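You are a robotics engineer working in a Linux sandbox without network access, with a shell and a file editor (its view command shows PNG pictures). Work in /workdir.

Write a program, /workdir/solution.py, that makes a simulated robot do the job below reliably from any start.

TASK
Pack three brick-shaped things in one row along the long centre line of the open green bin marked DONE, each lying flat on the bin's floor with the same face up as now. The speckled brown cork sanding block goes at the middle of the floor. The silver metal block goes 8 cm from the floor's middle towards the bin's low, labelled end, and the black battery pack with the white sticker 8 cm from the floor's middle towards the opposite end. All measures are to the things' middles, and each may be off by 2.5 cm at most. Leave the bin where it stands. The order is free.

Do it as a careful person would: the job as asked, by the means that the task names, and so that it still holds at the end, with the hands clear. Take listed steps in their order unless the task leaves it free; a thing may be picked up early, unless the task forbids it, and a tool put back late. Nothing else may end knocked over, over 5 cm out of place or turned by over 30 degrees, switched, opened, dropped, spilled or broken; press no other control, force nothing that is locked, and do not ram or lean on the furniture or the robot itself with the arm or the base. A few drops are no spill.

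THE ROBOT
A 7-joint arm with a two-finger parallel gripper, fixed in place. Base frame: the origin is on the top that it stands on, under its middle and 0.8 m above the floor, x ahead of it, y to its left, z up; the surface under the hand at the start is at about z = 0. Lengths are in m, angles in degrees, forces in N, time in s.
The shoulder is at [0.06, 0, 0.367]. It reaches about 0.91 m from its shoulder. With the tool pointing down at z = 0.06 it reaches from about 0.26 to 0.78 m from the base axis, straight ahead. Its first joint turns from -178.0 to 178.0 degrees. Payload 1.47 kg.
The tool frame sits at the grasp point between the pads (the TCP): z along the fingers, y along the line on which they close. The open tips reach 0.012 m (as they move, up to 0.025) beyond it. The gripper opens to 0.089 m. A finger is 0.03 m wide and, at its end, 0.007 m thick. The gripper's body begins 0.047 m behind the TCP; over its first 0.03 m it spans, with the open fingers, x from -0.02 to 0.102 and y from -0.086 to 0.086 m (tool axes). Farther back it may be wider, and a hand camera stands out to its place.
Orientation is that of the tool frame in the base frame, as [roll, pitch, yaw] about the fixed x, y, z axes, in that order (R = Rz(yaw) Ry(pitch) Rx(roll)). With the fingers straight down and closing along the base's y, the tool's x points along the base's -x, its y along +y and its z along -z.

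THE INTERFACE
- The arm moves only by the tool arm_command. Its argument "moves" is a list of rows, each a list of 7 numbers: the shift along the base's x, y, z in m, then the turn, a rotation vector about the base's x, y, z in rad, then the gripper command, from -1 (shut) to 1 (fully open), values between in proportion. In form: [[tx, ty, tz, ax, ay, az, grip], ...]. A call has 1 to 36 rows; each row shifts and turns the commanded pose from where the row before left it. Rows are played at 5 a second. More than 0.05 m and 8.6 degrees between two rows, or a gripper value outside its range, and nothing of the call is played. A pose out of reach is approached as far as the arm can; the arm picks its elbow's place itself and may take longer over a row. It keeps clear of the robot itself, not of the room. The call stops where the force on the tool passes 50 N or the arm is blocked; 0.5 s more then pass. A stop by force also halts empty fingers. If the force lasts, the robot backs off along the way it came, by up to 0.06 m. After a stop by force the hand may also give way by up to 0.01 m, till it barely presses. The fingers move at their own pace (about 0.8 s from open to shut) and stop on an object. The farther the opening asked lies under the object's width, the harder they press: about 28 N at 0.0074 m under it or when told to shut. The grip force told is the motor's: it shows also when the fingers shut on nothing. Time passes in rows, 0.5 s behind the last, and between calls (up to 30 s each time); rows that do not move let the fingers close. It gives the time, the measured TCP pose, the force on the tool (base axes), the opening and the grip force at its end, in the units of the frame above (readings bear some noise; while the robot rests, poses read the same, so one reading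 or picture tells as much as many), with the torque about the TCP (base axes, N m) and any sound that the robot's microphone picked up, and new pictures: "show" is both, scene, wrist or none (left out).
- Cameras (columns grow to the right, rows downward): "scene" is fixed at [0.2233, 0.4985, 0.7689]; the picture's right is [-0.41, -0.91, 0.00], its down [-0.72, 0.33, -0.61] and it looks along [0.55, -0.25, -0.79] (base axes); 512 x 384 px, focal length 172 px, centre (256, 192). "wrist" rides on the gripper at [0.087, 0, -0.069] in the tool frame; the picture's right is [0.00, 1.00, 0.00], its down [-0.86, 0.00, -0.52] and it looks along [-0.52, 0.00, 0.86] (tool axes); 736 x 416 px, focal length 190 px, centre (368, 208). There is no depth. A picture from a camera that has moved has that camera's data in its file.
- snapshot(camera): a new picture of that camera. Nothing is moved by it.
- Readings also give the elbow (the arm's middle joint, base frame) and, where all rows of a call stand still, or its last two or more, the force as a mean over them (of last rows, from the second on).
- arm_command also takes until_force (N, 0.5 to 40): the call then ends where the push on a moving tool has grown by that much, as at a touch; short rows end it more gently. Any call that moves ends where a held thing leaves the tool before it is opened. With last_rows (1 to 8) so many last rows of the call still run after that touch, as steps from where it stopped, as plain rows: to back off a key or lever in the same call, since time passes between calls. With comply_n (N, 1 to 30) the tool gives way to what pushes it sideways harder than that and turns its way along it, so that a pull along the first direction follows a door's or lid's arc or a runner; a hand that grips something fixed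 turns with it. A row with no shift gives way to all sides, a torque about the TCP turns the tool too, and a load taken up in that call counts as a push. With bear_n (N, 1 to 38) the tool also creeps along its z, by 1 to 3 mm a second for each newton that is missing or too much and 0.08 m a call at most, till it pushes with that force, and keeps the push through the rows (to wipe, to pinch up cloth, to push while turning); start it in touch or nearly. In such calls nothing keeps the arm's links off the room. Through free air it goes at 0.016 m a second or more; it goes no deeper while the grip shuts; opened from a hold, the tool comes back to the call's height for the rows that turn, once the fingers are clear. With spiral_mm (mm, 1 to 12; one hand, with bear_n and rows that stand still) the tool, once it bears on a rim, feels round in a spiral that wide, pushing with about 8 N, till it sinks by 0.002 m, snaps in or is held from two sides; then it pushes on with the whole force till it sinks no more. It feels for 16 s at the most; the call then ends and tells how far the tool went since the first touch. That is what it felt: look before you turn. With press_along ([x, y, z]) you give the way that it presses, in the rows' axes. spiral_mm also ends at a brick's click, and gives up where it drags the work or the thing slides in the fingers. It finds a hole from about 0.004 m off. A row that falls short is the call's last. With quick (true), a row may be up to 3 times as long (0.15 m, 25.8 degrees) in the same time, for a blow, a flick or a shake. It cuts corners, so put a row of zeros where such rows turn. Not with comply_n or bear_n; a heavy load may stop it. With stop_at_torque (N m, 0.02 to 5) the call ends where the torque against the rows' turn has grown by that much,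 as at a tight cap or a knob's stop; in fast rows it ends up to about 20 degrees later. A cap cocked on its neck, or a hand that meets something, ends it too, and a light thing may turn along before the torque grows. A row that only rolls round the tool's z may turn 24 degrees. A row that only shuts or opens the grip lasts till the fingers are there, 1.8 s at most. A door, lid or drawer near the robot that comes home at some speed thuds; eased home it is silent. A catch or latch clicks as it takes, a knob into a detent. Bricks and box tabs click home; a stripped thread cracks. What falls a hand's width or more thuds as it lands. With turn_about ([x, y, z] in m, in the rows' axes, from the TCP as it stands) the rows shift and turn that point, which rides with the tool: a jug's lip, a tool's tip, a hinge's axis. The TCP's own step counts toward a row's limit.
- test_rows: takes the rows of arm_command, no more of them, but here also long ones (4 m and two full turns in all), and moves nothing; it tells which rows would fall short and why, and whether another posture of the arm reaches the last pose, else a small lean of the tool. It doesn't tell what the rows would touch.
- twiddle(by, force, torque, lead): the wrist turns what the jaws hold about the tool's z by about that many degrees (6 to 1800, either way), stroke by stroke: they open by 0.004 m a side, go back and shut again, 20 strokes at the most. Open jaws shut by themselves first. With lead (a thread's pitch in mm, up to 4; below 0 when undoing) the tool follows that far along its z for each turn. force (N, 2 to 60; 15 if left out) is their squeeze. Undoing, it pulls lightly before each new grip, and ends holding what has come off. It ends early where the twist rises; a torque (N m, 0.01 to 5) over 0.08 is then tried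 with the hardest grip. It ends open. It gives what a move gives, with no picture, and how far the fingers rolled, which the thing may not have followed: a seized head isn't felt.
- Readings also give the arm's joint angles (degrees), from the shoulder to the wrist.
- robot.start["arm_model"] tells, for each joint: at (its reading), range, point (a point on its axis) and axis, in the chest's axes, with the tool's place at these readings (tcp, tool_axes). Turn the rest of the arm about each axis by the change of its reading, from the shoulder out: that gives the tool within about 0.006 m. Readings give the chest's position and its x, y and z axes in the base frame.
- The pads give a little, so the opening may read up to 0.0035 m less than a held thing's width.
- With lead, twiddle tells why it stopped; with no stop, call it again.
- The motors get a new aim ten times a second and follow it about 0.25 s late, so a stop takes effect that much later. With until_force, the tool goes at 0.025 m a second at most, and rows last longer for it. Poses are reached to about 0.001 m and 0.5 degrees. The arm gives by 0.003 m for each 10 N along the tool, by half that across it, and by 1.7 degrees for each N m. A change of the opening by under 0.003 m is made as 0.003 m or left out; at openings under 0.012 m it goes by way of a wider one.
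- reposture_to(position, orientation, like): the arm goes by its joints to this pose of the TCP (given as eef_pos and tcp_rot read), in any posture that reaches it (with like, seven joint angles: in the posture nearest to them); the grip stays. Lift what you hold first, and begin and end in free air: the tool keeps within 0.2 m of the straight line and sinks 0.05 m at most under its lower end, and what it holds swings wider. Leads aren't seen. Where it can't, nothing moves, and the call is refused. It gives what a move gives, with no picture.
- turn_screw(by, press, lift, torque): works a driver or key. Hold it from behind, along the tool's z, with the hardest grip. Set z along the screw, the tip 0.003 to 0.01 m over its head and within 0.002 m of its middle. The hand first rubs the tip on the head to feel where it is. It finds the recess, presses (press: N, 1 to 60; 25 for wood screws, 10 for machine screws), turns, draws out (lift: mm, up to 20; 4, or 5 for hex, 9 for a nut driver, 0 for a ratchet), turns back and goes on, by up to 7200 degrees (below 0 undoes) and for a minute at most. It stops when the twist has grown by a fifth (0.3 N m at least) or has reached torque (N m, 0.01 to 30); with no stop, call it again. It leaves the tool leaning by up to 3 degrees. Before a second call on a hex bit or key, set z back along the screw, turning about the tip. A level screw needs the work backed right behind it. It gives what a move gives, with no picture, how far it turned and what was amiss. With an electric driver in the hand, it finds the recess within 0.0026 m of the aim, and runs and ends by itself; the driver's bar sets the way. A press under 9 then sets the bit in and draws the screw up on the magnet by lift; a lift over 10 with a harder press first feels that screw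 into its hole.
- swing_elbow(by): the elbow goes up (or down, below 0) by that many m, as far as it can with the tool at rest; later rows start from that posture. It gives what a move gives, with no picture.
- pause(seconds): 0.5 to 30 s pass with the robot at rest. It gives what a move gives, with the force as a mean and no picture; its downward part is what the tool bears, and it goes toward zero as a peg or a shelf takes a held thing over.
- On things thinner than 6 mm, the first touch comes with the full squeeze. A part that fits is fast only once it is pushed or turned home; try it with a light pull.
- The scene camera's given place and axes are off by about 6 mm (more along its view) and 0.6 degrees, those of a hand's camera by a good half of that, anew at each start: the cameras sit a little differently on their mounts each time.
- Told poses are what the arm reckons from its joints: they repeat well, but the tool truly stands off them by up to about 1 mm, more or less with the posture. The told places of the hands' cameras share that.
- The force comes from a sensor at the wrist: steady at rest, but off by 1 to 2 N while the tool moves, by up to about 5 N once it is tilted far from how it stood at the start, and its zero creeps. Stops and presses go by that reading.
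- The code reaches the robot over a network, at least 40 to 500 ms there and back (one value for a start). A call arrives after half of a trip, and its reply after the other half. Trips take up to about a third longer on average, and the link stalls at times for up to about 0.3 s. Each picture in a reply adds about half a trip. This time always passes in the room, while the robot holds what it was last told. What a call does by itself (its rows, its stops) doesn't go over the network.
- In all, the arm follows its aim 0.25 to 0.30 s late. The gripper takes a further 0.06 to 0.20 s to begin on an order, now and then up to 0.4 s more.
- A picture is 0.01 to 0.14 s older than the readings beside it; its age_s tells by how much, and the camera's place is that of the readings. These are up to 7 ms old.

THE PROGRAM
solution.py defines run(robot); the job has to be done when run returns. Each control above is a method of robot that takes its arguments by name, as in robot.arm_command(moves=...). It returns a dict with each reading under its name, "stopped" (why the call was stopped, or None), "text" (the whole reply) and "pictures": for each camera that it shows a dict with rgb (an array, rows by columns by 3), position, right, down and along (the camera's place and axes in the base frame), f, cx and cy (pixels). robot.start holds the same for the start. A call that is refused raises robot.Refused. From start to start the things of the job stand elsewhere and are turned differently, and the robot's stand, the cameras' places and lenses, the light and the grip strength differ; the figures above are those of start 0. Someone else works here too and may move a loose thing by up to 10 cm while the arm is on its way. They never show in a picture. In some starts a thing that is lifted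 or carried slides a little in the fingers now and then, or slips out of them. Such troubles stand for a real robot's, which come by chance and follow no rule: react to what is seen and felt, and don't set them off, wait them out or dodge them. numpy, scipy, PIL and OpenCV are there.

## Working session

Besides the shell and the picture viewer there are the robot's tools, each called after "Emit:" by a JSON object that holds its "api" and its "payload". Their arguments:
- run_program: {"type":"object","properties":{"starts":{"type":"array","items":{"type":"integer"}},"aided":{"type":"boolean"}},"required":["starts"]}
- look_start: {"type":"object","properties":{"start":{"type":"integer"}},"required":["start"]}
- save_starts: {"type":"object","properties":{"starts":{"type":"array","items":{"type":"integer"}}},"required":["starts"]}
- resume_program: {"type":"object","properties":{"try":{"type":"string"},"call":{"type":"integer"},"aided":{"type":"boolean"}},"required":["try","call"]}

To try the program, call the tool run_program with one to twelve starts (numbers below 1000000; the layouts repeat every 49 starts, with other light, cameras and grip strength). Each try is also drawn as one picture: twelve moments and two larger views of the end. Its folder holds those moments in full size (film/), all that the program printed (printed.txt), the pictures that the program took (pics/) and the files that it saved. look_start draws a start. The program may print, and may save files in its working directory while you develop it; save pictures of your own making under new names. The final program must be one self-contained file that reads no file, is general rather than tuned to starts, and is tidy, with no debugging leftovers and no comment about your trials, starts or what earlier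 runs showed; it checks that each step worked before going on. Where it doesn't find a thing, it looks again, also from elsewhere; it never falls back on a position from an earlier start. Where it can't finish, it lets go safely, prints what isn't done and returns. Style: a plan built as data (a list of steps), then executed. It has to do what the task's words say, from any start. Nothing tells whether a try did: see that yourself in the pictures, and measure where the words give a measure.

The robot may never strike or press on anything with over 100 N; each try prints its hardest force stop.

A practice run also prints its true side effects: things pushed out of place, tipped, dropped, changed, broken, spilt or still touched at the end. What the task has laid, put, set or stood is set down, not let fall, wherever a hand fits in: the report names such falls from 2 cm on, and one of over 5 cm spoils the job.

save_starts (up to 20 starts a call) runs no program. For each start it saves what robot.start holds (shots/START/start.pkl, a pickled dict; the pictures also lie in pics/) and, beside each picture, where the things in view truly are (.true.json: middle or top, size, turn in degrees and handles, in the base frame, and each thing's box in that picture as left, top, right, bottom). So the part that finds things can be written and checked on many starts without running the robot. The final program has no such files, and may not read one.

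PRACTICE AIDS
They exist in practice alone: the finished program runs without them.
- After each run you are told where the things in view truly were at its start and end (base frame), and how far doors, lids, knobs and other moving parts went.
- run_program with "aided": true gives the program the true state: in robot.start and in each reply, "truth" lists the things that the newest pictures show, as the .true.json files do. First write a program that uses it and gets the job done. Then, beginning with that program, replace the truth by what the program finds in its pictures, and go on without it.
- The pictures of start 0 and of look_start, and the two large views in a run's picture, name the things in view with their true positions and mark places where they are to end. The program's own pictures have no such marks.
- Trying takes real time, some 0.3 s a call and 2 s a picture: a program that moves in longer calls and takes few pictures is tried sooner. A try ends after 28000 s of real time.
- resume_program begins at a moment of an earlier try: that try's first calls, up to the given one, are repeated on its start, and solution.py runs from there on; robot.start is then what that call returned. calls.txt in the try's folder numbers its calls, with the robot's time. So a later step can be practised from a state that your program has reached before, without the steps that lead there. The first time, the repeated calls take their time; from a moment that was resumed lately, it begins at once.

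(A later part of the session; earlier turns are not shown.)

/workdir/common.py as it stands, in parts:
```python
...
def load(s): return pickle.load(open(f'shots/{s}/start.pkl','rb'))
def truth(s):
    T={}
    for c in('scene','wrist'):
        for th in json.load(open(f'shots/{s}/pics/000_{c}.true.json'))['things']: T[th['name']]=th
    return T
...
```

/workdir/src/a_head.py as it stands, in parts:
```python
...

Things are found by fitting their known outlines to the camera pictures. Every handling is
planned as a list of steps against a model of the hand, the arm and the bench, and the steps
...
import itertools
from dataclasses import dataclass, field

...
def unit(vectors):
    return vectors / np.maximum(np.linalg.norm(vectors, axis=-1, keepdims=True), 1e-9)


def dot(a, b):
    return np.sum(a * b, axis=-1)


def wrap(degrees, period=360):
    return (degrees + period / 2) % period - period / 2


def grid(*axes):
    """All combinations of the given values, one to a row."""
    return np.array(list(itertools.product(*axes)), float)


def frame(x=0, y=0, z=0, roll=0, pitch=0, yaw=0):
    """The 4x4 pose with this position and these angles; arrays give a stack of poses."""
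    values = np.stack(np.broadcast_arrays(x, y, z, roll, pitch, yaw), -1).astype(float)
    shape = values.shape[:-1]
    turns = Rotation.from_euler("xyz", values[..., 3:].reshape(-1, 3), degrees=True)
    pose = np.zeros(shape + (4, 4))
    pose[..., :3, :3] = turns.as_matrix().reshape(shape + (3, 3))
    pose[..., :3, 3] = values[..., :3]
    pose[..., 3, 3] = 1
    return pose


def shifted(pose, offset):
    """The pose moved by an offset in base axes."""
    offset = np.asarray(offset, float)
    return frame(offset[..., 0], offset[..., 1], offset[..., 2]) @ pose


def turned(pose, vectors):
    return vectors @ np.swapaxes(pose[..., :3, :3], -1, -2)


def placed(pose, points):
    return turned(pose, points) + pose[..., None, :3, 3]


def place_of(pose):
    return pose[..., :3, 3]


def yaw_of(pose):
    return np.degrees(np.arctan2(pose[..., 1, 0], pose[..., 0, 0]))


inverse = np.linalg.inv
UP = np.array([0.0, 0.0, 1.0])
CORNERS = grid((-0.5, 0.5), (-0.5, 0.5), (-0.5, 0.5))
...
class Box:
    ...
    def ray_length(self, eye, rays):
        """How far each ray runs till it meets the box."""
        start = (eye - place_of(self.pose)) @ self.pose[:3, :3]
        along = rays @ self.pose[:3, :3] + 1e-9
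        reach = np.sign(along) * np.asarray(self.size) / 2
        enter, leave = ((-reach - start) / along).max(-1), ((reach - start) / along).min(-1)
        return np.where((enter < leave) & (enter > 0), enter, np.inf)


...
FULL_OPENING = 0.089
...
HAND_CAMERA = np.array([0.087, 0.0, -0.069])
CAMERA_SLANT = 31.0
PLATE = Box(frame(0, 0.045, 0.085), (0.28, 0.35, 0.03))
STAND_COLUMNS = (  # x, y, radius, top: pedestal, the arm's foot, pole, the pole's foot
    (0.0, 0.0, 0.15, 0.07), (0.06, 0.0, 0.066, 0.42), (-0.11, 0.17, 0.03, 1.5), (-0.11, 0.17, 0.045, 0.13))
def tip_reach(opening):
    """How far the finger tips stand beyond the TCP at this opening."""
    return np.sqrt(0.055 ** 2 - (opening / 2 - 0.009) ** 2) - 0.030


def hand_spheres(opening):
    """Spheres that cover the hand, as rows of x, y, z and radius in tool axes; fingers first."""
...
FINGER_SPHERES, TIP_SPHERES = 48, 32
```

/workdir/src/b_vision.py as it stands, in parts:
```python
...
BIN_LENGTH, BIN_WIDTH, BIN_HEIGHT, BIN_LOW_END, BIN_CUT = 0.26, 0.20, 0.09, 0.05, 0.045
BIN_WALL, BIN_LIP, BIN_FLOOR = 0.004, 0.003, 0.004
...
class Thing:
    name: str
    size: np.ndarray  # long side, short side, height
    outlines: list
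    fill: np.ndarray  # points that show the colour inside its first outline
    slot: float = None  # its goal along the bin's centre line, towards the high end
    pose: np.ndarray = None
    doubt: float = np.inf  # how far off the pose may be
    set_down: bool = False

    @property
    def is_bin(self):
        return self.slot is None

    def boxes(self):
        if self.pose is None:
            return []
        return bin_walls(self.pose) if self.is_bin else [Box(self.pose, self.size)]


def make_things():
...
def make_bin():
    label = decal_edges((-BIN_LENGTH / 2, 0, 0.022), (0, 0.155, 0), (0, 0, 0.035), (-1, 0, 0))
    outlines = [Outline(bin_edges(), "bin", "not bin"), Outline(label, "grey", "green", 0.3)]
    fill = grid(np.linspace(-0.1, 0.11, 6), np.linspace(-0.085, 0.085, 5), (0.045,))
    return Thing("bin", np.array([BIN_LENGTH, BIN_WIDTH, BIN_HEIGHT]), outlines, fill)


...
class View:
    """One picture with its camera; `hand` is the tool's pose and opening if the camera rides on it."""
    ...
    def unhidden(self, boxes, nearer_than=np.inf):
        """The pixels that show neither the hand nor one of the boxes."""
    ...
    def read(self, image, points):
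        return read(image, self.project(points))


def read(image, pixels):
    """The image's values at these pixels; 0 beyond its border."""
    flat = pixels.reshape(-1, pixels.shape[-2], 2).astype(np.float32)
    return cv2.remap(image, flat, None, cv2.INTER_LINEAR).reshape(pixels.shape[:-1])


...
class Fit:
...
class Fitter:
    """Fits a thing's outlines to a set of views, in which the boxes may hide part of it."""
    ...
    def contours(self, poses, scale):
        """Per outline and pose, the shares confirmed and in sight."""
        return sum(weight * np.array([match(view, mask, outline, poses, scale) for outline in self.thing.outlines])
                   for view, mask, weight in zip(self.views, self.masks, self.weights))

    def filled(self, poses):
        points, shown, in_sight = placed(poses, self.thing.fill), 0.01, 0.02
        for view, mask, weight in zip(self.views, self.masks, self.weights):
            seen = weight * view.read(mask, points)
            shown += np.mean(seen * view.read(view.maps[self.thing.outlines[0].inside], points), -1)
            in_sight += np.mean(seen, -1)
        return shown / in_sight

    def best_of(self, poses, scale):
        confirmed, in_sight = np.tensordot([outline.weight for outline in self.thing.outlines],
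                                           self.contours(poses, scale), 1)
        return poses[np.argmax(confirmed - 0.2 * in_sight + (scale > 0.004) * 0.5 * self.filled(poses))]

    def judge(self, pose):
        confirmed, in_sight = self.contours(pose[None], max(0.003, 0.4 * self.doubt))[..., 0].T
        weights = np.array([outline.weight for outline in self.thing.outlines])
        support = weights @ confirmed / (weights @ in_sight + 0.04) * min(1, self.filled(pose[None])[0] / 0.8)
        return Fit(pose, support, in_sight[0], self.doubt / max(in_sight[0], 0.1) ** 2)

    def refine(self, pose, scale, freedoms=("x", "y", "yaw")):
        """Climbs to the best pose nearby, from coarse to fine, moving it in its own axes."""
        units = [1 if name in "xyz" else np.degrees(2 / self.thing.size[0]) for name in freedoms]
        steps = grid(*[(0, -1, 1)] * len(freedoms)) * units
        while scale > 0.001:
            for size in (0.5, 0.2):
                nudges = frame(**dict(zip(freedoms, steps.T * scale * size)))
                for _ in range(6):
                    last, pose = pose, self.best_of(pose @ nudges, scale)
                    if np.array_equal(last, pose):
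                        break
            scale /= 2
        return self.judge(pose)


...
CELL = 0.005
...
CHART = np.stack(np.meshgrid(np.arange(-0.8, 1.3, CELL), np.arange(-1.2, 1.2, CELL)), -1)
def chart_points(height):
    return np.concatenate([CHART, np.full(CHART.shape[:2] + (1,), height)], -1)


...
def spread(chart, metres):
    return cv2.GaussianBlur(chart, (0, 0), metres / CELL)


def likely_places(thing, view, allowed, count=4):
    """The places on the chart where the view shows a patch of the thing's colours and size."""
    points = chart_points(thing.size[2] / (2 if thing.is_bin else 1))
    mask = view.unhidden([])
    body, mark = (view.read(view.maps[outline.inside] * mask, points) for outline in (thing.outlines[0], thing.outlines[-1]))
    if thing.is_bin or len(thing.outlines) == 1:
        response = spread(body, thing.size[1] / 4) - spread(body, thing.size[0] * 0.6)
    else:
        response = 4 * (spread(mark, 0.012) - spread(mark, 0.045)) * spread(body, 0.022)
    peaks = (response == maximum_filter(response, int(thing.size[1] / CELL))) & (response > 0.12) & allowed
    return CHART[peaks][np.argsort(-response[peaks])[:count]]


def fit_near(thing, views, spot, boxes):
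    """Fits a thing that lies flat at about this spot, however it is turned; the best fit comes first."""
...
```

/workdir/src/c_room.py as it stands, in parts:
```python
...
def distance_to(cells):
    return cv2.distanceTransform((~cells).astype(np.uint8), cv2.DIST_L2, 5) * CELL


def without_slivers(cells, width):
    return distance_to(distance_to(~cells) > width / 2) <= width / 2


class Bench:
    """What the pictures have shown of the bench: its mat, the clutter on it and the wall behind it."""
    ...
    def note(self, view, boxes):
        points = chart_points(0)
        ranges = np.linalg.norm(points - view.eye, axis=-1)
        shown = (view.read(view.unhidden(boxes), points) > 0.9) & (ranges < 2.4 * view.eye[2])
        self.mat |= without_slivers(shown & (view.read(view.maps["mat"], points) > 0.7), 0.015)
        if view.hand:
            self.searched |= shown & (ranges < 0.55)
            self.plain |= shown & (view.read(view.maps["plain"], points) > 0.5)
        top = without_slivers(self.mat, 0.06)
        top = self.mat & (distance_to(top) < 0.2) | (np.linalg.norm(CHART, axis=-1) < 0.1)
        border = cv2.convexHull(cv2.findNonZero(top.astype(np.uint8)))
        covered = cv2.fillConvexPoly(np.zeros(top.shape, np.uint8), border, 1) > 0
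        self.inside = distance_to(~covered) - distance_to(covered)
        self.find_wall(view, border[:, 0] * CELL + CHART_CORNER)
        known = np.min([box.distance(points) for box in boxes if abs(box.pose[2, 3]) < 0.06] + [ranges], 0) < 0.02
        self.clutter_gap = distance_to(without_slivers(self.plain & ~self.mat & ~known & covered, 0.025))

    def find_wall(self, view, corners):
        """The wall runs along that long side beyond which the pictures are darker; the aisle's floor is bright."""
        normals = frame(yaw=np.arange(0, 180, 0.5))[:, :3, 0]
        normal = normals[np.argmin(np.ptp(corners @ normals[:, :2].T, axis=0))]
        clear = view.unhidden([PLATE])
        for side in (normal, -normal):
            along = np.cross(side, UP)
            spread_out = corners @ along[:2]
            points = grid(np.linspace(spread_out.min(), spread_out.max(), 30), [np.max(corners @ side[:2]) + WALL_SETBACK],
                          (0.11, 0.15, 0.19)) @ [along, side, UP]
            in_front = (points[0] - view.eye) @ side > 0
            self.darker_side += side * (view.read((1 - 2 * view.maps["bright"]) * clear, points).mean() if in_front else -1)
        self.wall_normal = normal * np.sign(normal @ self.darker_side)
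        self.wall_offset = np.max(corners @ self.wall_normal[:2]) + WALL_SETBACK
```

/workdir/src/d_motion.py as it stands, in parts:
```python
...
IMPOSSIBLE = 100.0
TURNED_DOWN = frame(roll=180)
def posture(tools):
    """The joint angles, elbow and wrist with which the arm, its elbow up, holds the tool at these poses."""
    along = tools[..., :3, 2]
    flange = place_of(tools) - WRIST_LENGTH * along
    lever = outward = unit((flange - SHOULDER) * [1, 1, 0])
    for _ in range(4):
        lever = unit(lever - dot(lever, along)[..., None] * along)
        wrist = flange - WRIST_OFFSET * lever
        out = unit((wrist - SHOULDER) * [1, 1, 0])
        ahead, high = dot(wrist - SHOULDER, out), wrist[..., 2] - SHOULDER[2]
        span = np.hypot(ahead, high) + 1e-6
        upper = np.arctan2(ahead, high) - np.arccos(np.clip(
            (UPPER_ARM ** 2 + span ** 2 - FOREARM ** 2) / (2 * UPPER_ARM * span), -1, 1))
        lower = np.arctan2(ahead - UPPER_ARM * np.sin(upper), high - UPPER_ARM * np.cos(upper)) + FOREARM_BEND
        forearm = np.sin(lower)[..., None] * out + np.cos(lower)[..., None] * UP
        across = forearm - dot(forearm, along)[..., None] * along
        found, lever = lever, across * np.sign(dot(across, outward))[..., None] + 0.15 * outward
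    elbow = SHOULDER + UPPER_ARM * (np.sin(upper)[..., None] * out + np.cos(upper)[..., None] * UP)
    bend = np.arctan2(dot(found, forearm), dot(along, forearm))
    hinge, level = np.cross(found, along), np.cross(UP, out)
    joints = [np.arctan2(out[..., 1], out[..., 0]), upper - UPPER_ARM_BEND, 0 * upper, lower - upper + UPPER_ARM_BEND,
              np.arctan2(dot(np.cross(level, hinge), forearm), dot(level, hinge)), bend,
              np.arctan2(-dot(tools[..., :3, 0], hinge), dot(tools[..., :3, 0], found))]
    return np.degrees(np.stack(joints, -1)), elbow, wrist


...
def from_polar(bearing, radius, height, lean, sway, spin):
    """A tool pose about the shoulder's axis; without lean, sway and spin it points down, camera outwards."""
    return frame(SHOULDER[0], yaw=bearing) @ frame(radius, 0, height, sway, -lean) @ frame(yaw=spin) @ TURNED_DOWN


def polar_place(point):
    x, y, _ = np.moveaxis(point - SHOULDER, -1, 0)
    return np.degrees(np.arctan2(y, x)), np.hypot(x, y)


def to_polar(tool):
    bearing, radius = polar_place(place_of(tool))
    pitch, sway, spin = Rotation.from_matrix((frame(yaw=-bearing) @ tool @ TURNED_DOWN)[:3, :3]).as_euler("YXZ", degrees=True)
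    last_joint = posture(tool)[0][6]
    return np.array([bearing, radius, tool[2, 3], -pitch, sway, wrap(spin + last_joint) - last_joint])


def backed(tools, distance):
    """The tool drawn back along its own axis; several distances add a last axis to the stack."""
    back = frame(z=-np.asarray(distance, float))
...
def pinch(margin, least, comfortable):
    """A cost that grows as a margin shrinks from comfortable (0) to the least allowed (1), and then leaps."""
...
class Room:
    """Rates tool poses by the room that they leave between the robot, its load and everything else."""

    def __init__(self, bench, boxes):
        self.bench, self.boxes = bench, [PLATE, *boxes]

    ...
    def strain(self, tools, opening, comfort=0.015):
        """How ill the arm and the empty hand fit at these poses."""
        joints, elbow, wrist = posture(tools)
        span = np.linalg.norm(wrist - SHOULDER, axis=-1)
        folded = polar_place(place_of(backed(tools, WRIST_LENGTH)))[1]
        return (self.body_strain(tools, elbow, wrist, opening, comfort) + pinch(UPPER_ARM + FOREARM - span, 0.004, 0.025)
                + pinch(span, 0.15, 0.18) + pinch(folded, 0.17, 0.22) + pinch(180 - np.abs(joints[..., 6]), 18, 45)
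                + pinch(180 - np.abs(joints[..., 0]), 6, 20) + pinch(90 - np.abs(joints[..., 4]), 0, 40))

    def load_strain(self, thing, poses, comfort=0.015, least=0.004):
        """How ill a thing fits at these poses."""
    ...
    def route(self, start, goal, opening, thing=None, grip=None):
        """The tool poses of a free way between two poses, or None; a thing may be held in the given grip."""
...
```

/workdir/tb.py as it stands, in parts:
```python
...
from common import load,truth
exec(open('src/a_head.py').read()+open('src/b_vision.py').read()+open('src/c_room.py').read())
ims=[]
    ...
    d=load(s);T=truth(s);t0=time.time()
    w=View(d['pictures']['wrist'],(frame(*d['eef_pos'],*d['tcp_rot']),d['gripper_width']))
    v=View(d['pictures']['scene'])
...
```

```bash
cd /workdir; python - <<'EOF'
from common import *
exec(open('src/a_head.py').read())
M=[]
for s in range(60):
    d=load(s);t=frame(*d['eef_pos'],*d['tcp_rot']);c=d['pictures']['wrist']
    M.append([*(np.array(c['position'])-t[:3,3])@t[:3,:3],*np.array(c['along'])@t[:3,:3],c['f'],c['rgb'].shape[1],d['gripper_width']])
print(np.round(np.min(M,0),4),np.round(np.max(M,0),4))
s=open('src/d_motion.py').read()
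s=s.replace("+ 0.15 * outward","+ 0.3 * outward")
s=s.replace(""" + pinch(90 - np.abs(joints[..., 4]), 0, 40))""",""" + IMPOSSIBLE * self.failed_near(tools))

    def failed_near(self, tools):
        near = np.zeros(tools.shape[:-2], bool)
        for pose in self.failed:
            near |= np.linalg.norm((tools - pose)[..., :3, :] * [0.05, 0.05, 0.05, 1], axis=(-2, -1)) < 0.015
        return near""")
s=s.replace("""    def __init__(self, bench, boxes):
        self.bench, self.boxes = bench, [PLATE, *boxes]""","""    def __init__(self, bench, boxes, failed):
        self.bench, self.boxes, self.failed = bench, [PLATE, *boxes], failed""")
open('src/d_motion.py','w').write(s)

s=open('src/a_head.py').read()
s=s.replace("""STAND_COLUMNS =""","""ARM_FOOT = Box(frame(0.06, 0, 0.26), (0.13, 0.13, 0.32))
STAND_COLUMNS =""")
open('src/a_head.py','w').write(s)

s=open('src/b_vision.py').read()
s=s.replace("""    def best_of(self, poses, scale):
        confirmed, in_sight = np.tensordot([outline.weight for outline in self.thing.outlines],
                                           self.contours(poses, scale), 1)
        return poses[np.argmax(confirmed - 0.2 * in_sight + (scale > 0.004) * 0.5 * self.filled(poses))]
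""","""    def best_of(self, poses, scale, costs=0):
        confirmed, in_sight = np.tensordot([outline.weight for outline in self.thing.outlines],
                                           self.contours(poses, scale), 1)
        return poses[np.argmax(confirmed - 0.2 * in_sight + (scale > 0.004) * 0.5 * self.filled(poses) - costs)]
""")
s=s.replace("""        steps = grid(*[(0, -1, 1)] * len(freedoms)) * units
""","""        steps = grid(*[(0, -1, 1)] * len(freedoms))
""")
s=s.replace("zip(freedoms, steps.T * scale * size)","zip(freedoms, (steps * units).T * scale * size)")
s=s.replace("self.best_of(pose @ nudges, scale)\n","self.best_of(pose @ nudges, scale, 0.004 * size * np.abs(steps).sum(1))\n")
s=s.replace("""        support = weights @ confirmed / (weights @ in_sight + 0.04) * min(1, self.filled(pose[None])[0] / 0.8)
        return Fit(pose, support, in_sight[0], self.doubt / max(in_sight[0], 0.1) ** 2)""",
"""        support = weights @ confirmed / (weights @ in_sight + 0.04)
        if not self.thing.is_bin:
            support = min(support, 1.6 * np.min(confirmed / (in_sight + 0.04)))
        support *= min(1, self.filled(pose[None])[0] / 0.8)
        return Fit(pose, support, in_sight[0], self.doubt / max(in_sight[0], 0.1))""")
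s=s.replace("""    mask = view.unhidden([])
    body, mark""","""    mask = view.unhidden([PLATE, ARM_FOOT])
    body, mark""")
open('src/b_vision.py','w').write(s)
EOF
cat > src/e_world.py <<'EOF'
# ---------------------------------------------------------------- what is known

CONFIRMED = 0.008  # the doubt under which a pose is good enough to act on
WELL_SUPPORTED = 0.55


def mismatch(thing, first, second):
    """How far the thing's corners lie apart between two poses."""
    corners = CORNERS * thing.size
    gaps = np.linalg.norm(placed(first, corners)[:, None] - placed(second, corners), axis=-1)
    return gaps.diagonal().max() if thing.is_bin else gaps.min(1).max()


class World:
    """The bench, the bin and the three things, as the pictures have shown them so far."""

    def __init__(self):
        self.bench, self.bin, self.bricks = Bench(), make_bin(), make_things()
        self.things = [self.bin, *self.bricks]
        self.failed = []  # tool poses that the arm didn't get to

    def boxes(self, without=None):
        return [box for thing in self.things if thing is not without for box in thing.boxes()]

    def room(self, without=None):
        return Room(self.bench, self.boxes(without), self.failed)

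    def screens(self, thing=None):
        """What may hide the thing from a camera."""
        return [PLATE, ARM_FOOT, *self.boxes(thing)]

    def in_bin(self, point):
        return self.bin.pose is not None and Box(self.bin.pose, self.bin.size).distance(np.append(point[:2], 0.02)) < 0

    def resting_at(self, thing, point):
        return np.append(point[:2], 0 if thing.is_bin else thing.size[2] / 2 + BIN_FLOOR * self.in_bin(point))

    def slot_error(self, thing):
        if max(thing.doubt, self.bin.doubt) > CONFIRMED:
            return np.inf
        return np.linalg.norm((inverse(self.bin.pose) @ thing.pose)[:2, 3] - [thing.slot, 0])

    def update(self, view, held=None):
        """Takes in a picture: follows the things that it shows well enough, and looks for the missing ones."""
        self.bench.note(view, self.screens())
        for thing in self.things:
            if thing is held:
                continue
            if thing.pose is None:
                self.adopt(thing, self.seek(thing, view))
            elif view.hand:
                self.follow(thing, view)
        self.bench.note_clutter(self.boxes())

    def follow(self, thing, view):
        fitter = Fitter(thing, [view], place_of(thing.pose), self.screens(thing))
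        expected = fitter.judge(thing.pose)
        if expected.in_sight < 0.3 or expected.doubt > max(CONFIRMED * 1.5, thing.doubt):
            return
        fit = fitter.refine(thing.pose, 0.004) if thing.doubt <= CONFIRMED else expected
        if thing.doubt <= CONFIRMED and fit.support > max(WELL_SUPPORTED, thing.support - 0.2):
            if fit.doubt < min(CONFIRMED, 1.6 * thing.doubt):
                self.adopt(thing, fit)
            return
        fit = self.seek(thing, view, place_of(thing.pose))
        if fit and (fit.doubt < thing.doubt or mismatch(thing, fit.pose, thing.pose) > 2 * min(fit.doubt, 0.01)):
            self.adopt(thing, fit)
        elif not fit and expected.doubt < CONFIRMED:
            thing.last_seen, thing.pose, thing.doubt = place_of(thing.pose), None, np.inf

    def seek(self, thing, view, *guesses):
        """The thing's best fit in the view, if that is good enough."""
        allowed = (self.bench.inside > -0.03) & (polar_place(chart_points(0))[1] < 1.0)
        if not view.hand:
            allowed &= ~self.bench.searched
        best = None
        for spot in [*guesses, *likely_places(thing, view, allowed)]:
            fit, *rivals = fit_near(thing, [view], self.resting_at(thing, spot), self.screens(thing))
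            if rivals and rivals[0].support > fit.support - 0.03:
                fit.doubt = max(fit.doubt, 2 * CONFIRMED)
            enough = WELL_SUPPORTED if fit.doubt < CONFIRMED else 0.35
            if fit.in_sight > 0.3 and fit.support > (best.support if best else enough):
                best = fit
        return best

    def adopt(self, thing, fit):
        if fit:
            thing.pose, thing.doubt, thing.support = fit.pose, fit.doubt, fit.support

    def next_to_search(self, thing, eye):
        """The place most worth a look: much of the bench around it is unseen, and it is near."""
        radius = polar_place(chart_points(0))[1]
        unseen = (self.bench.inside > 0.02) & ~self.bench.searched & (radius < 0.95)
        unseen &= np.linalg.norm(CHART, axis=-1) > 0.16
        near = eye if thing.last_seen is None else thing.last_seen
        worth = spread(unseen.astype(np.float32), 0.08) * unseen / (0.3 + np.linalg.norm(CHART - near[:2], axis=-1))
        if worth.max() > 0.1:
            return np.append(CHART.reshape(-1, 2)[np.argmax(worth)], 0)
EOF
python - <<'EOF'
s=open('/workdir/src/b_vision.py').read()
s=s.replace("""    set_down: bool = False
""","""    support: float = 0.0  # how well the last picture bore the pose out
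    last_seen: np.ndarray = None
    set_down: bool = False
""")
open('/workdir/src/b_vision.py','w').write(s)
s=open('/workdir/src/c_room.py').read()
a=s.index("        known = np.min(");b=s.index("    def find_wall")
s=s[:a]+'''
    def note_clutter(self, boxes):
        """Clutter is whatever stands on the mat, plain in colour, and isn't one of the boxes."""
        clutter = self.plain & ~self.mat & (self.inside > 0)
        for box in [*boxes, Box(PLATE.pose, (0.3, 0.37, 0.2))]:
            clutter[clutter] = box.distance(chart_points(0)[clutter]) > 0.02
        self.clutter_gap = distance_to(without_slivers(clutter, 0.025))

'''+s[b:]
s=s.replace("return cv2.distanceTransform((~cells).astype(np.uint8), cv2.DIST_L2, 5) * CELL","return np.minimum(cv2.distanceTransform((~cells).astype(np.uint8), cv2.DIST_L2, 5) * CELL, 10)")
open('/workdir/src/c_room.py','w').write(s)
EOF
cat > src/f_plans.py <<'EOF'
# ---------------------------------------------------------------- plans

HOVER = 0.07  # how far back along its axis the tool stops for a last look
RELEASE = 0.012  # how much wider than a thing the fingers open to let it go
CLEAR_OF_RIM = BIN_HEIGHT + 0.03


@dataclass
class Plan:
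    """A list of steps, each the name of a method of Packer and its arguments."""
    cost: float = np.inf
    steps: list = field(default_factory=list)


def cheapest(plans):
    return min([Plan(), *(plan for plan in plans if plan.cost < IMPOSSIBLE)], key=lambda plan: plan.cost)


def lowest(costs):
    return np.unravel_index(np.argmin(costs), costs.shape)


def turning(tool, tools):
    """A small cost for turning the tool from where it is."""
    return 0.1 * np.linalg.norm((tools - tool)[..., :3, :3], axis=(-2, -1))


def viewpoints(world, spot, extent, earlier=()):
    """Tool poses from which the hand camera sees a spot well and anew, with their costs."""
    lean, sway, spin, distance = grid(range(-45, 46, 15), (-20, 0, 20), range(-135, 136, 27), (0, 0.06, 0.12, 0.2)).T
    tools = from_polar(polar_place(spot)[0], 0, 0, lean, sway, spin)
    rays = (tools @ frame(pitch=-0.7 * CAMERA_SLANT))[:, :3, 2]
    eyes = spot - rays * (0.14 + 0.75 * extent + distance)[:, None]
    tools[:, :3, 3] = eyes - tools[:, :3, :3] @ HAND_CAMERA
    around = spot + extent / 3 * grid((-1, 0, 1), (-1, 0, 1), (0,))
    hidden = np.min([box.ray_length(eyes[:, None], around - eyes[:, None]) for box in world.screens()
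                     if box.distance(spot) > 0], 0) < 0.97
    costs = 8 * hidden.mean(1) + 4 * (1 + rays[:, 2]) + 5 * distance + (sway / 40) ** 2
    for tool in earlier:
        costs += 4 * np.exp(-np.sum((eyes - placed(tool, HAND_CAMERA[None])) ** 2, -1) / 0.1 ** 2)
    return tools, costs + pinch(tools[:, 2, 3], 0.07, 0.13)


@dataclass
class Grips:
    """Ways to grip a thing across one of its widths: tool poses in the thing's frame, and their costs."""
    width: float
    opening: float
    poses: np.ndarray
    costs: np.ndarray

    def only(self, index):
        return Grips(self.width, self.opening, self.poses[index], self.costs[index])

    def best(self, extra_costs, count):
        order = np.argsort(self.costs + extra_costs)[:count]
        return Grips(self.width, self.opening, self.poses[order], (self.costs + extra_costs)[order])


def grips_on(thing, leans, rolls, offsets, heights):
    """Grips across each width that the fingers span. A lean keeps the pads flat on the thing; a roll doesn't."""
    for turn, width, length in ((0, *thing.size[1::-1]), (90, *thing.size[:2])):
        if width > FULL_OPENING - 0.012:
            continue
        side, lean, roll, offset, height = grid((0, 180), leans, rolls, offsets, heights).T
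        poses = frame(yaw=turn + side) @ frame(offset * (length / 2 - 0.01), roll=roll, pitch=lean) @ TURNED_DOWN
        poses = backed(poses, tip_reach(width) - 0.006)
        spheres = hand_spheres(width)
        poses[:, 2, 3] += height + 0.004 - thing.size[2] / 2 - placed(poses, spheres[:10, :3])[..., 2].min(1)
        points = placed(poses, spheres[:, :3])
        tips = np.sort(points[:, :10, 2].reshape(-1, 5, 2), 1)[:, :3].mean(1).max(1)
        palm = Box(np.eye(4), thing.size).distance(points[:, FINGER_SPHERES:]) - spheres[FINGER_SPHERES:, 3]
        costs = (2 * pinch(thing.size[2] / 2 + 0.003 - tips, 0.005, 0.016) + pinch(palm.min(1), 0.004, 0.01)
                 + pinch(height, 0.002, 0.007) + (lean / 45) ** 2 + np.abs(roll) / 7 + 2 * offset ** 2)
        for opening in sorted({min(width + spare, FULL_OPENING) for spare in (0.016, 0.03)}):
            yield Grips(width, opening, poses, costs + pinch(opening - width, 0.008, 0.028)).only(costs < IMPOSSIBLE)


def pushed(thing, tools, shift, count, friction=0.4):
    """The thing's poses as the shut fingers move on from each of these poses by the shift, count times."""
    spheres = hand_spheres(0)[:TIP_SPHERES]
    poses, each = np.repeat(thing.pose[None], len(tools), 0), np.arange(len(tools))
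    gyration = 0.27 * np.hypot(*thing.size[:2])
    for index in range(1, count + 1):
        points = placed(inverse(poses) @ shifted(tools, index * shift), spheres[:, :3])
        nearest = np.clip(points, -thing.size / 2, thing.size / 2)
        depths = spheres[:, 3] - np.linalg.norm(nearest - points, axis=-1)
        deepest = each, np.argmax(depths, 1)
        normal = unit((nearest - points)[deepest] * [1, 1, 0])
        tangent, lever = np.cross(UP, normal), np.cross(UP, nearest[deepest]) / gyration
        move = turned(inverse(poses), shift[:, None])[:, 0]
        sticking = move - lever * (dot(lever, move) / (1 + dot(lever, lever)))[:, None]
        slant = np.clip(dot(sticking, tangent) / np.maximum(dot(sticking, normal), 1e-9), -friction, friction)
        force = normal + tangent * slant[:, None]
        force *= (np.maximum(depths[deepest], 0) / np.maximum(1 + dot(lever, normal) * dot(lever, force), 0.5))[:, None]
        poses = poses @ frame(force[:, 0], force[:, 1], yaw=np.degrees(dot(lever, force) / gyration))
        yield poses


class Planner:
    """Plans the next handling of one thing."""

    def __init__(self, world, thing, tool):
        self.world, self.thing, self.tool, self.room = world, thing, tool, world.room(without=thing)

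    def slots(self):
        """The thing's poses at its place in the bin, with their costs."""
        thing = self.thing
        x, y, yaw = grid((0, -0.006, 0.006), (0, -0.009, 0.009), range(0, 360, 90)).T
        poses = self.world.bin.pose @ frame(thing.slot + x, y, BIN_FLOOR + thing.size[2] / 2, yaw=yaw)
        along_row = thing.size[(yaw // 90 % 2).astype(int)]
        costs = np.hypot(x, y) / 0.015 + pinch(0.085 - along_row, 0, 0.02) + self.room.load_strain(thing, poses)
        return poses[costs < IMPOSSIBLE], costs[costs < IMPOSSIBLE]

    def setting_costs(self, grips, goals, goal_costs):
        """For each grip and goal, the cost of lowering the thing there and letting go."""
        tools = goals @ grips.poses[:, None]
        strains = np.zeros(tools.shape[:2])
        for height in (0, 0.025, 0.05, CLEAR_OF_RIM):
            left = strains < IMPOSSIBLE
            strains[left] = np.maximum(strains[left], self.room.strain(shifted(tools[left], height * UP), grips.width + RELEASE))
        return strains + goal_costs

    def taking_costs(self, grips, poses, lifted, backs=(0, 0.02, 0.045, HOVER)):
        """For each pose of the thing and each grip, the cost of reaching in and, if so asked, lifting it out."""
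        tools = backed(poses[..., None, :, :] @ grips.poses, backs)
        costs = self.room.strain(tools, grips.opening).max(-1)
        if lifted:
            costs += self.room.load_strain(self.thing, tools @ inverse(grips.poses)[:, None], 0.005, -0.003).max(-1)
        return costs

    def reach_in(self, grips, index):
        tool = self.thing.pose @ grips.poses[index]
        return [("travel", backed(tool, HOVER), grips.opening, tool), ("confirm", self.thing), ("advance", tool),
                ("grip", self.thing, grips.width)]

    def pick(self):
        """Lifts the thing in a grip in which it can also be put into its place."""
        plans, slots = [], self.slots()
        for grips in grips_on(self.thing, range(-50, 51, 10), (-7, 0, 7), (-0.5, 0, 0.5), (0.004, 0.008, 0.018)):
            tools = self.thing.pose @ grips.poses
            grips = grips.best(self.taking_costs(grips, self.thing.pose, True) + turning(self.tool, tools), 90)
            costs = grips.costs + self.setting_costs(grips, *slots).min(1, initial=np.inf)
            plans.append(Plan(costs.min(), self.reach_in(grips, np.argmin(costs)) + [("lift", self.thing)]))
        return cheapest(plans)

    def deliver(self, grip, width, goals, goal_costs, landmark=None):
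        """Carries the held thing to the best of the goals and sets it down there."""
        costs = self.setting_costs(Grips(width, width, grip[None], np.zeros(1)), goals, goal_costs)[0]
        if costs.min(initial=np.inf) >= IMPOSSIBLE:
            return Plan()
        costs += turning(self.tool, goals @ grip)
        tool = goals[np.argmin(costs)] @ grip
        return Plan(costs.min(), [("travel", shifted(tool, CLEAR_OF_RIM * UP), None, tool), ("confirm", landmark),
                                  ("lower", tool), ("let_go", width + RELEASE)])

    def put_aside(self, grip, width, origin):
        """Sets the held thing down on free mat, to be gripped anew."""
        x, y, yaw = grid(np.arange(-3, 4) * 0.06, np.arange(-3, 4) * 0.06, range(0, 360, 60)).T
        goals = frame(origin[0, 3] + x, origin[1, 3] + y, self.thing.size[2] / 2, yaw=yaw_of(origin) + yaw)
        costs = self.room.load_strain(self.thing, goals, 0.05) + self.in_the_bin(goals) + 5 * np.hypot(x, y)
        return self.deliver(grip, width, goals, costs)

    def in_the_bin(self, poses):
        return IMPOSSIBLE * np.array([self.world.in_bin(point) for point in place_of(poses)])

    @cached_property
    def later_grips(self):
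        """Grips to judge a place by: those that serve for the bin, and leaning ones that serve for a drag."""
        sets = []
        for grips in grips_on(self.thing, (-20, 0, 20), (0,), (0,), (0.007, 0.018)):
            if grips.opening >= min(grips.width + 0.02, FULL_OPENING):
                sets.append(grips.best(np.minimum(self.setting_costs(grips, *self.slots()).min(1, initial=np.inf), 14), 6))
        grips = list(grips_on(self.thing, (-50, -25, 25, 50), (0,), (-0.8, 0.8), (0.005,)))[1]
        return sets + [grips.best(10, 16)]

    def awkwardness(self, poses):
        """What it would cost to pack the thing from these poses; finite even where that can't be done yet."""
        costs = np.min([(self.taking_costs(grips, poses, True, (0, HOVER)) + grips.costs).min(-1)
                        for grips in self.later_grips], 0)
        costs = np.where(costs < IMPOSSIBLE, np.minimum(costs, 25), 25 + 4 * np.log1p(np.maximum(costs - IMPOSSIBLE, 0)))
        return costs + self.room.load_strain(self.thing, poses, 0.03, 0)

    def drag(self):
        """Grips the thing where that is possible and draws it over the mat to a better place."""
        thing, share = self.thing, np.linspace(0, 1, 7)
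        heading, distance, turn = grid(np.radians(range(0, 360, 30)), (0.04, 0.09, 0.15), (-60, -30, 0, 30, 60)).T[..., None]
        ways = shifted(thing.pose @ frame(yaw=turn * share), (distance * share)[..., None] * np.stack(
            [np.cos(heading), np.sin(heading), 0 * heading], -1))
        costs = (self.room.load_strain(thing, ways[:, 1:], 0.012, 0).max(1) + self.awkwardness(ways[:, -1])
                 + 5 * distance[:, 0] + np.abs(turn[:, 0]) / 120)
        ways, costs = ways[np.argsort(costs)[:70]], np.sort(costs)[:70]
        plans = []
        for grips in grips_on(thing, range(-60, 61, 10), (-15, -8, 0, 8, 15), (-0.95, -0.5, 0, 0.5, 0.95), (0.003, 0.007)):
            grips = grips.best(self.taking_costs(grips, thing.pose, False), 14)
            if grips.costs[0] >= IMPOSSIBLE:
                continue
            tools = ways[:, None] @ grips.poses[:, None]
            totals = costs[:, None] + grips.costs / 2 + np.maximum(
                self.room.strain(tools[:, :, 1:], grips.width).max(-1),
                self.room.strain(backed(tools[:, :, -1], (0, 0.03, HOVER)), grips.width + RELEASE).max(-1)) / 2
            totals[totals > IMPOSSIBLE / 2 - 1] = np.inf
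            way, index = lowest(totals)
            path = [*shifted(tools[way, index], 0.002 * UP), tools[way, index, -1]]
            plans.append(Plan(totals.min() + 3, self.reach_in(grips, index) + [
                ("slide", path, thing, ways[way, -1]), ("let_go", grips.width + RELEASE)]))
        return cheapest(plans)

    def push_starts(self):
        """Poses of the shut fingers beside the thing, each with the direction into its nearest side."""
        thing, spheres = self.thing, hand_spheres(0)
        side, along, gap, height, lean, spin = grid(range(4), (-0.8, -0.4, 0, 0.4, 0.8), (0.015, 0.023, 0.034), (0.005, 0.014),
                                                    (-45, -25, 0, 25, 38, 50), (-90, 0, 90)).T
        depth, breadth = thing.size[side.astype(int) % 2] / 2, thing.size[1 - side.astype(int) % 2] / 2
        beside = thing.pose @ frame(yaw=90 * side) @ frame(depth + gap, along * breadth)
        tools = from_polar(polar_place(place_of(thing.pose))[0], 0, 0, lean, 0, spin)
        tools[:, :3, 3] = place_of(beside)
        tools = backed(tools, tip_reach(0) - 0.003)
        tools[:, 2, 3] += height + 0.004 - placed(tools, spheres[:10, :3])[..., 2].min(1)
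        costs = self.room.strain(backed(tools, (0, HOVER)), 0).max(-1) + (lean / 60) ** 2
        points = placed(backed(tools, (0, 0.015, 0.03)), spheres[:, :3])
        costs += pinch((thing.boxes()[0].distance(points) - spheres[:, 3]).min((1, 2)), 0.003, 0.007)
        keep = (costs < IMPOSSIBLE) & (height < thing.size[2] - 0.012)
        return tools[keep], yaw_of(beside[keep]) + 180, costs[keep]

    def push(self):
        """Nudges the thing with the shut fingers, where no grip reaches it."""
        tools, inward, costs = self.push_starts()
        if not len(tools):
            return Plan()
        index, slant = grid(range(len(tools)), (-50, -25, 0, 25, 50)).T
        tools, costs, stride = tools[index.astype(int)], costs[index.astype(int)], 0.0025
        shift = stride * frame(yaw=inward[index.astype(int)] + slant)[:, :3, 0]
        plans, in_the_way = [], np.zeros(len(tools))
        for count, poses in enumerate(pushed(self.thing, tools, shift, 48), 1):
            if count % 8:
                continue
            ends = shifted(tools, count * shift)
            in_the_way = np.maximum(in_the_way, self.room.strain(backed(ends, (0, HOVER)), 0).max(-1)
                                    + self.room.load_strain(self.thing, poses, 0.012, 0))
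            free = np.flatnonzero(in_the_way < IMPOSSIBLE)
            if not len(free):
                break
            outcomes = np.round(np.c_[poses[free, :2, 3] / 0.01, yaw_of(poses[free]) / 10])
            _, first, same = np.unique(outcomes, axis=0, return_index=True, return_inverse=True)
            totals = (costs + in_the_way)[free] / 2 + self.awkwardness(poses[free[first]])[same.ravel()]
            best = free[np.argmin(totals)]
            plans.append(Plan(totals.min() + 5 + 10 * count * stride, [
                ("travel", backed(tools[best], HOVER), 0.0, tools[best]), ("confirm", self.thing), ("advance", tools[best]),
                ("slide", [ends[best], shifted(ends[best], -2 * shift[best])], self.thing, poses[best]), ("back_out",)]))
        return cheapest(plans)

    def next_handling(self):
        """A pick if there is an easy one; else the best of a pick, a drag and a push."""
        plans = [self.pick()]
        for plan, good_enough in ((self.drag, 7), (self.push, 16)):
            if cheapest(plans).cost > good_enough and not self.world.in_bin(place_of(self.thing.pose)):
                plans.append(plan())
        return cheapest(plans)
EOF
sed -i 's/^from dataclasses import dataclass, field/from dataclasses import dataclass, field\nfrom functools import cached_property/' src/a_head.py
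python - <<'EOF'
s=open('/workdir/src/a_head.py').read()
s=s.replace('''        """How far each ray runs till it meets the box."""''','''        """How far each ray runs, in its own lengths, till it meets the box."""''')
open('/workdir/src/a_head.py','w').write(s)
EOF
cat > tp.py <<'EOF'
# offline planner test with true poses
import sys,time
from common import load,truth
exec(''.join(open(f'src/{n}.py').read() for n in('a_head','b_vision','c_room','d_motion','e_world','f_plans')))
np.set_printoptions(suppress=True,precision=3,linewidth=200)
names={'cork sanding block':('sanding block',0),'silver block':('hinge block',0),'battery pack':('battery pack',90),'bin':('parts bin',90)}
def world(s):
    d=load(s);T=truth(s);W=World()
    tool=frame(*d['eef_pos'],*d['tcp_rot'])
    for v in(View(d['pictures']['scene']),View(d['pictures']['wrist'],(tool,d['gripper_width']))): W.update(v)
    for th in W.things:
        n,dy=names[th.name]
        if n in T: th.pose=frame(*T[n]['centre'][:2],0 if th.is_bin else th.size[2]/2,yaw=T[n]['yaw']+dy);th.doubt=.003
    W.bench.note_clutter(W.boxes())
    return W,tool
if __name__=='__main__':
  for s in map(int,sys.argv[1:]):
    W,tool=world(s)
    for th in W.bricks:
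        if th.pose is None or W.bin.pose is None: print(s,th.name,'unknown');continue
        for k in range(5):
            t0=time.time();P=Planner(W,th,tool);p=P.next_handling()
            if not p.steps: print(s,th.name,'NO PLAN');break
            kind=p.steps[-1][0];t=p.steps[2][1]
            o='%2d %-7s %-8s cost %5.1f at R%.2f polar %s %.1fs'%(s,th.name[:7],{'lift':'pick','let_go':'drag','back_out':'push'}[kind],p.cost,polar_place(place_of(th.pose))[1],np.round(to_polar(t)[[1,3,4,5]],2),time.time()-t0)
            if kind=='lift':
                grip=inverse(th.pose)@t;w=p.steps[3][2];q=P.deliver(grip,w,*P.slots());g=q.steps[2][1]
                r=P.room.route(backed(t,HOVER),q.steps[0][1],w,th,grip)
                th.pose=g@inverse(grip);print(o,'w',w,'slot',np.round((inverse(W.bin.pose)@th.pose)[:2,3],3),round(yaw_of(inverse(W.bin.pose)@th.pose)),'c %.1f'%q.cost,'route',None if r is None else len(r));break
            new=[x for x in p.steps if x[0]=='slide'][0][3];print(o,'move',np.round(place_of(new)-place_of(th.pose),3)[:2],round(wrap(yaw_of(new)-yaw_of(th.pose))));th.pose=new
EOF
export OMP_NUM_THREADS=1; python tp.py 0 1 20 15
```

```text
[ 8.560e-02 -8.000e-04 -6.930e-02 -5.188e-01 -2.900e-03  8.549e-01
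  1.898e+02  7.360e+02  8.870e-02] [ 8.750e-02  9.000e-04 -6.650e-02 -5.151e-01  3.000e-03  8.572e-01
  1.898e+02  7.360e+02  8.900e-02]
 0 cork sa pick     cost   0.6 at R0.59 polar [  0.59  -0.     0.   -94.76] 0.3s w 0.062 slot [0. 0.] -90 c 0.1 route 25
 0 silver  pick     cost   3.0 at R0.83 polar [  0.81  38.73 -10.9  166.73] 0.6s w 0.045 slot [-0.08  0.  ] 180 c 1.0 route 20
 0 battery pick     cost   0.7 at R0.40 polar [ 0.4   0.    0.   72.22] 0.6s w 0.05 slot [0.08 0.  ] 0 c 0.8 route 13
 1 cork sa pick     cost   0.1 at R0.58 polar [  0.58  -0.73  -9.97 -94.23] 0.4s w 0.062 slot [0. 0.] 90 c 0.2 route 15
 1 silver  pick     cost   0.4 at R0.63 polar [   0.63   -0.      0.   -109.21] 0.9s w 0.07 slot [-0.08  0.  ] -90 c 0.1 route 14
 1 battery pick     cost   1.4 at R0.21 polar [  0.21  -7.47   6.67 -41.56] 0.6s w 0.075 slot [0.08 0.  ] 90 c 0.7 route 25
20 cork sa push     cost  19.2 at R0.84 polar [ 0.8  37.88  3.26  4.18] 3.5s move [0.007 0.033] -48
20 cork sa drag     cost   6.2 at R0.85 polar [ 0.81 44.86 24.92 22.95] 1.4s move [-0.09  0.  ] 0
20 cork sa pick     cost   0.8 at R0.77 polar [   0.74   17.29   10.21 -150.33] 0.3s w 0.062 slot [0. 0.] -90 c 0.3 route 20
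20 silver  pick     cost   0.6 at R0.64 polar [ 0.64  0.    0.   71.45] 0.9s w 0.07 slot [-0.08  0.  ] 90 c 0.2 route 14
20 battery pick     cost   0.6 at R0.34 polar [  0.34   0.     0.   125.12] 0.7s w 0.05 slot [0.08 0.  ] 0 c 0.8 route 16
15 cork sa push     cost  18.3 at R0.80 polar [ 0.78 24.89  2.38  5.12] 5.2s move [ 0.045 -0.009] -50
15 cork sa pick     cost   2.6 at R0.82 polar [   0.79   25.95   15.61 -151.05] 0.3s w 0.062 slot [0.    0.009] 90 c 1.0 route 14
15 silver  pick     cost   5.7 at R0.85 polar [  0.82  39.82  -8.16 162.07] 0.7s w 0.045 slot [-0.08  0.  ] 180 c 1.2 route 20
15 battery pick     cost   3.6 at R0.14 polar [   0.15  -19.66   -7.94 -140.34] 0.5s w 0.075 slot [0.08 0.  ] -90 c 0.6 route 16
```

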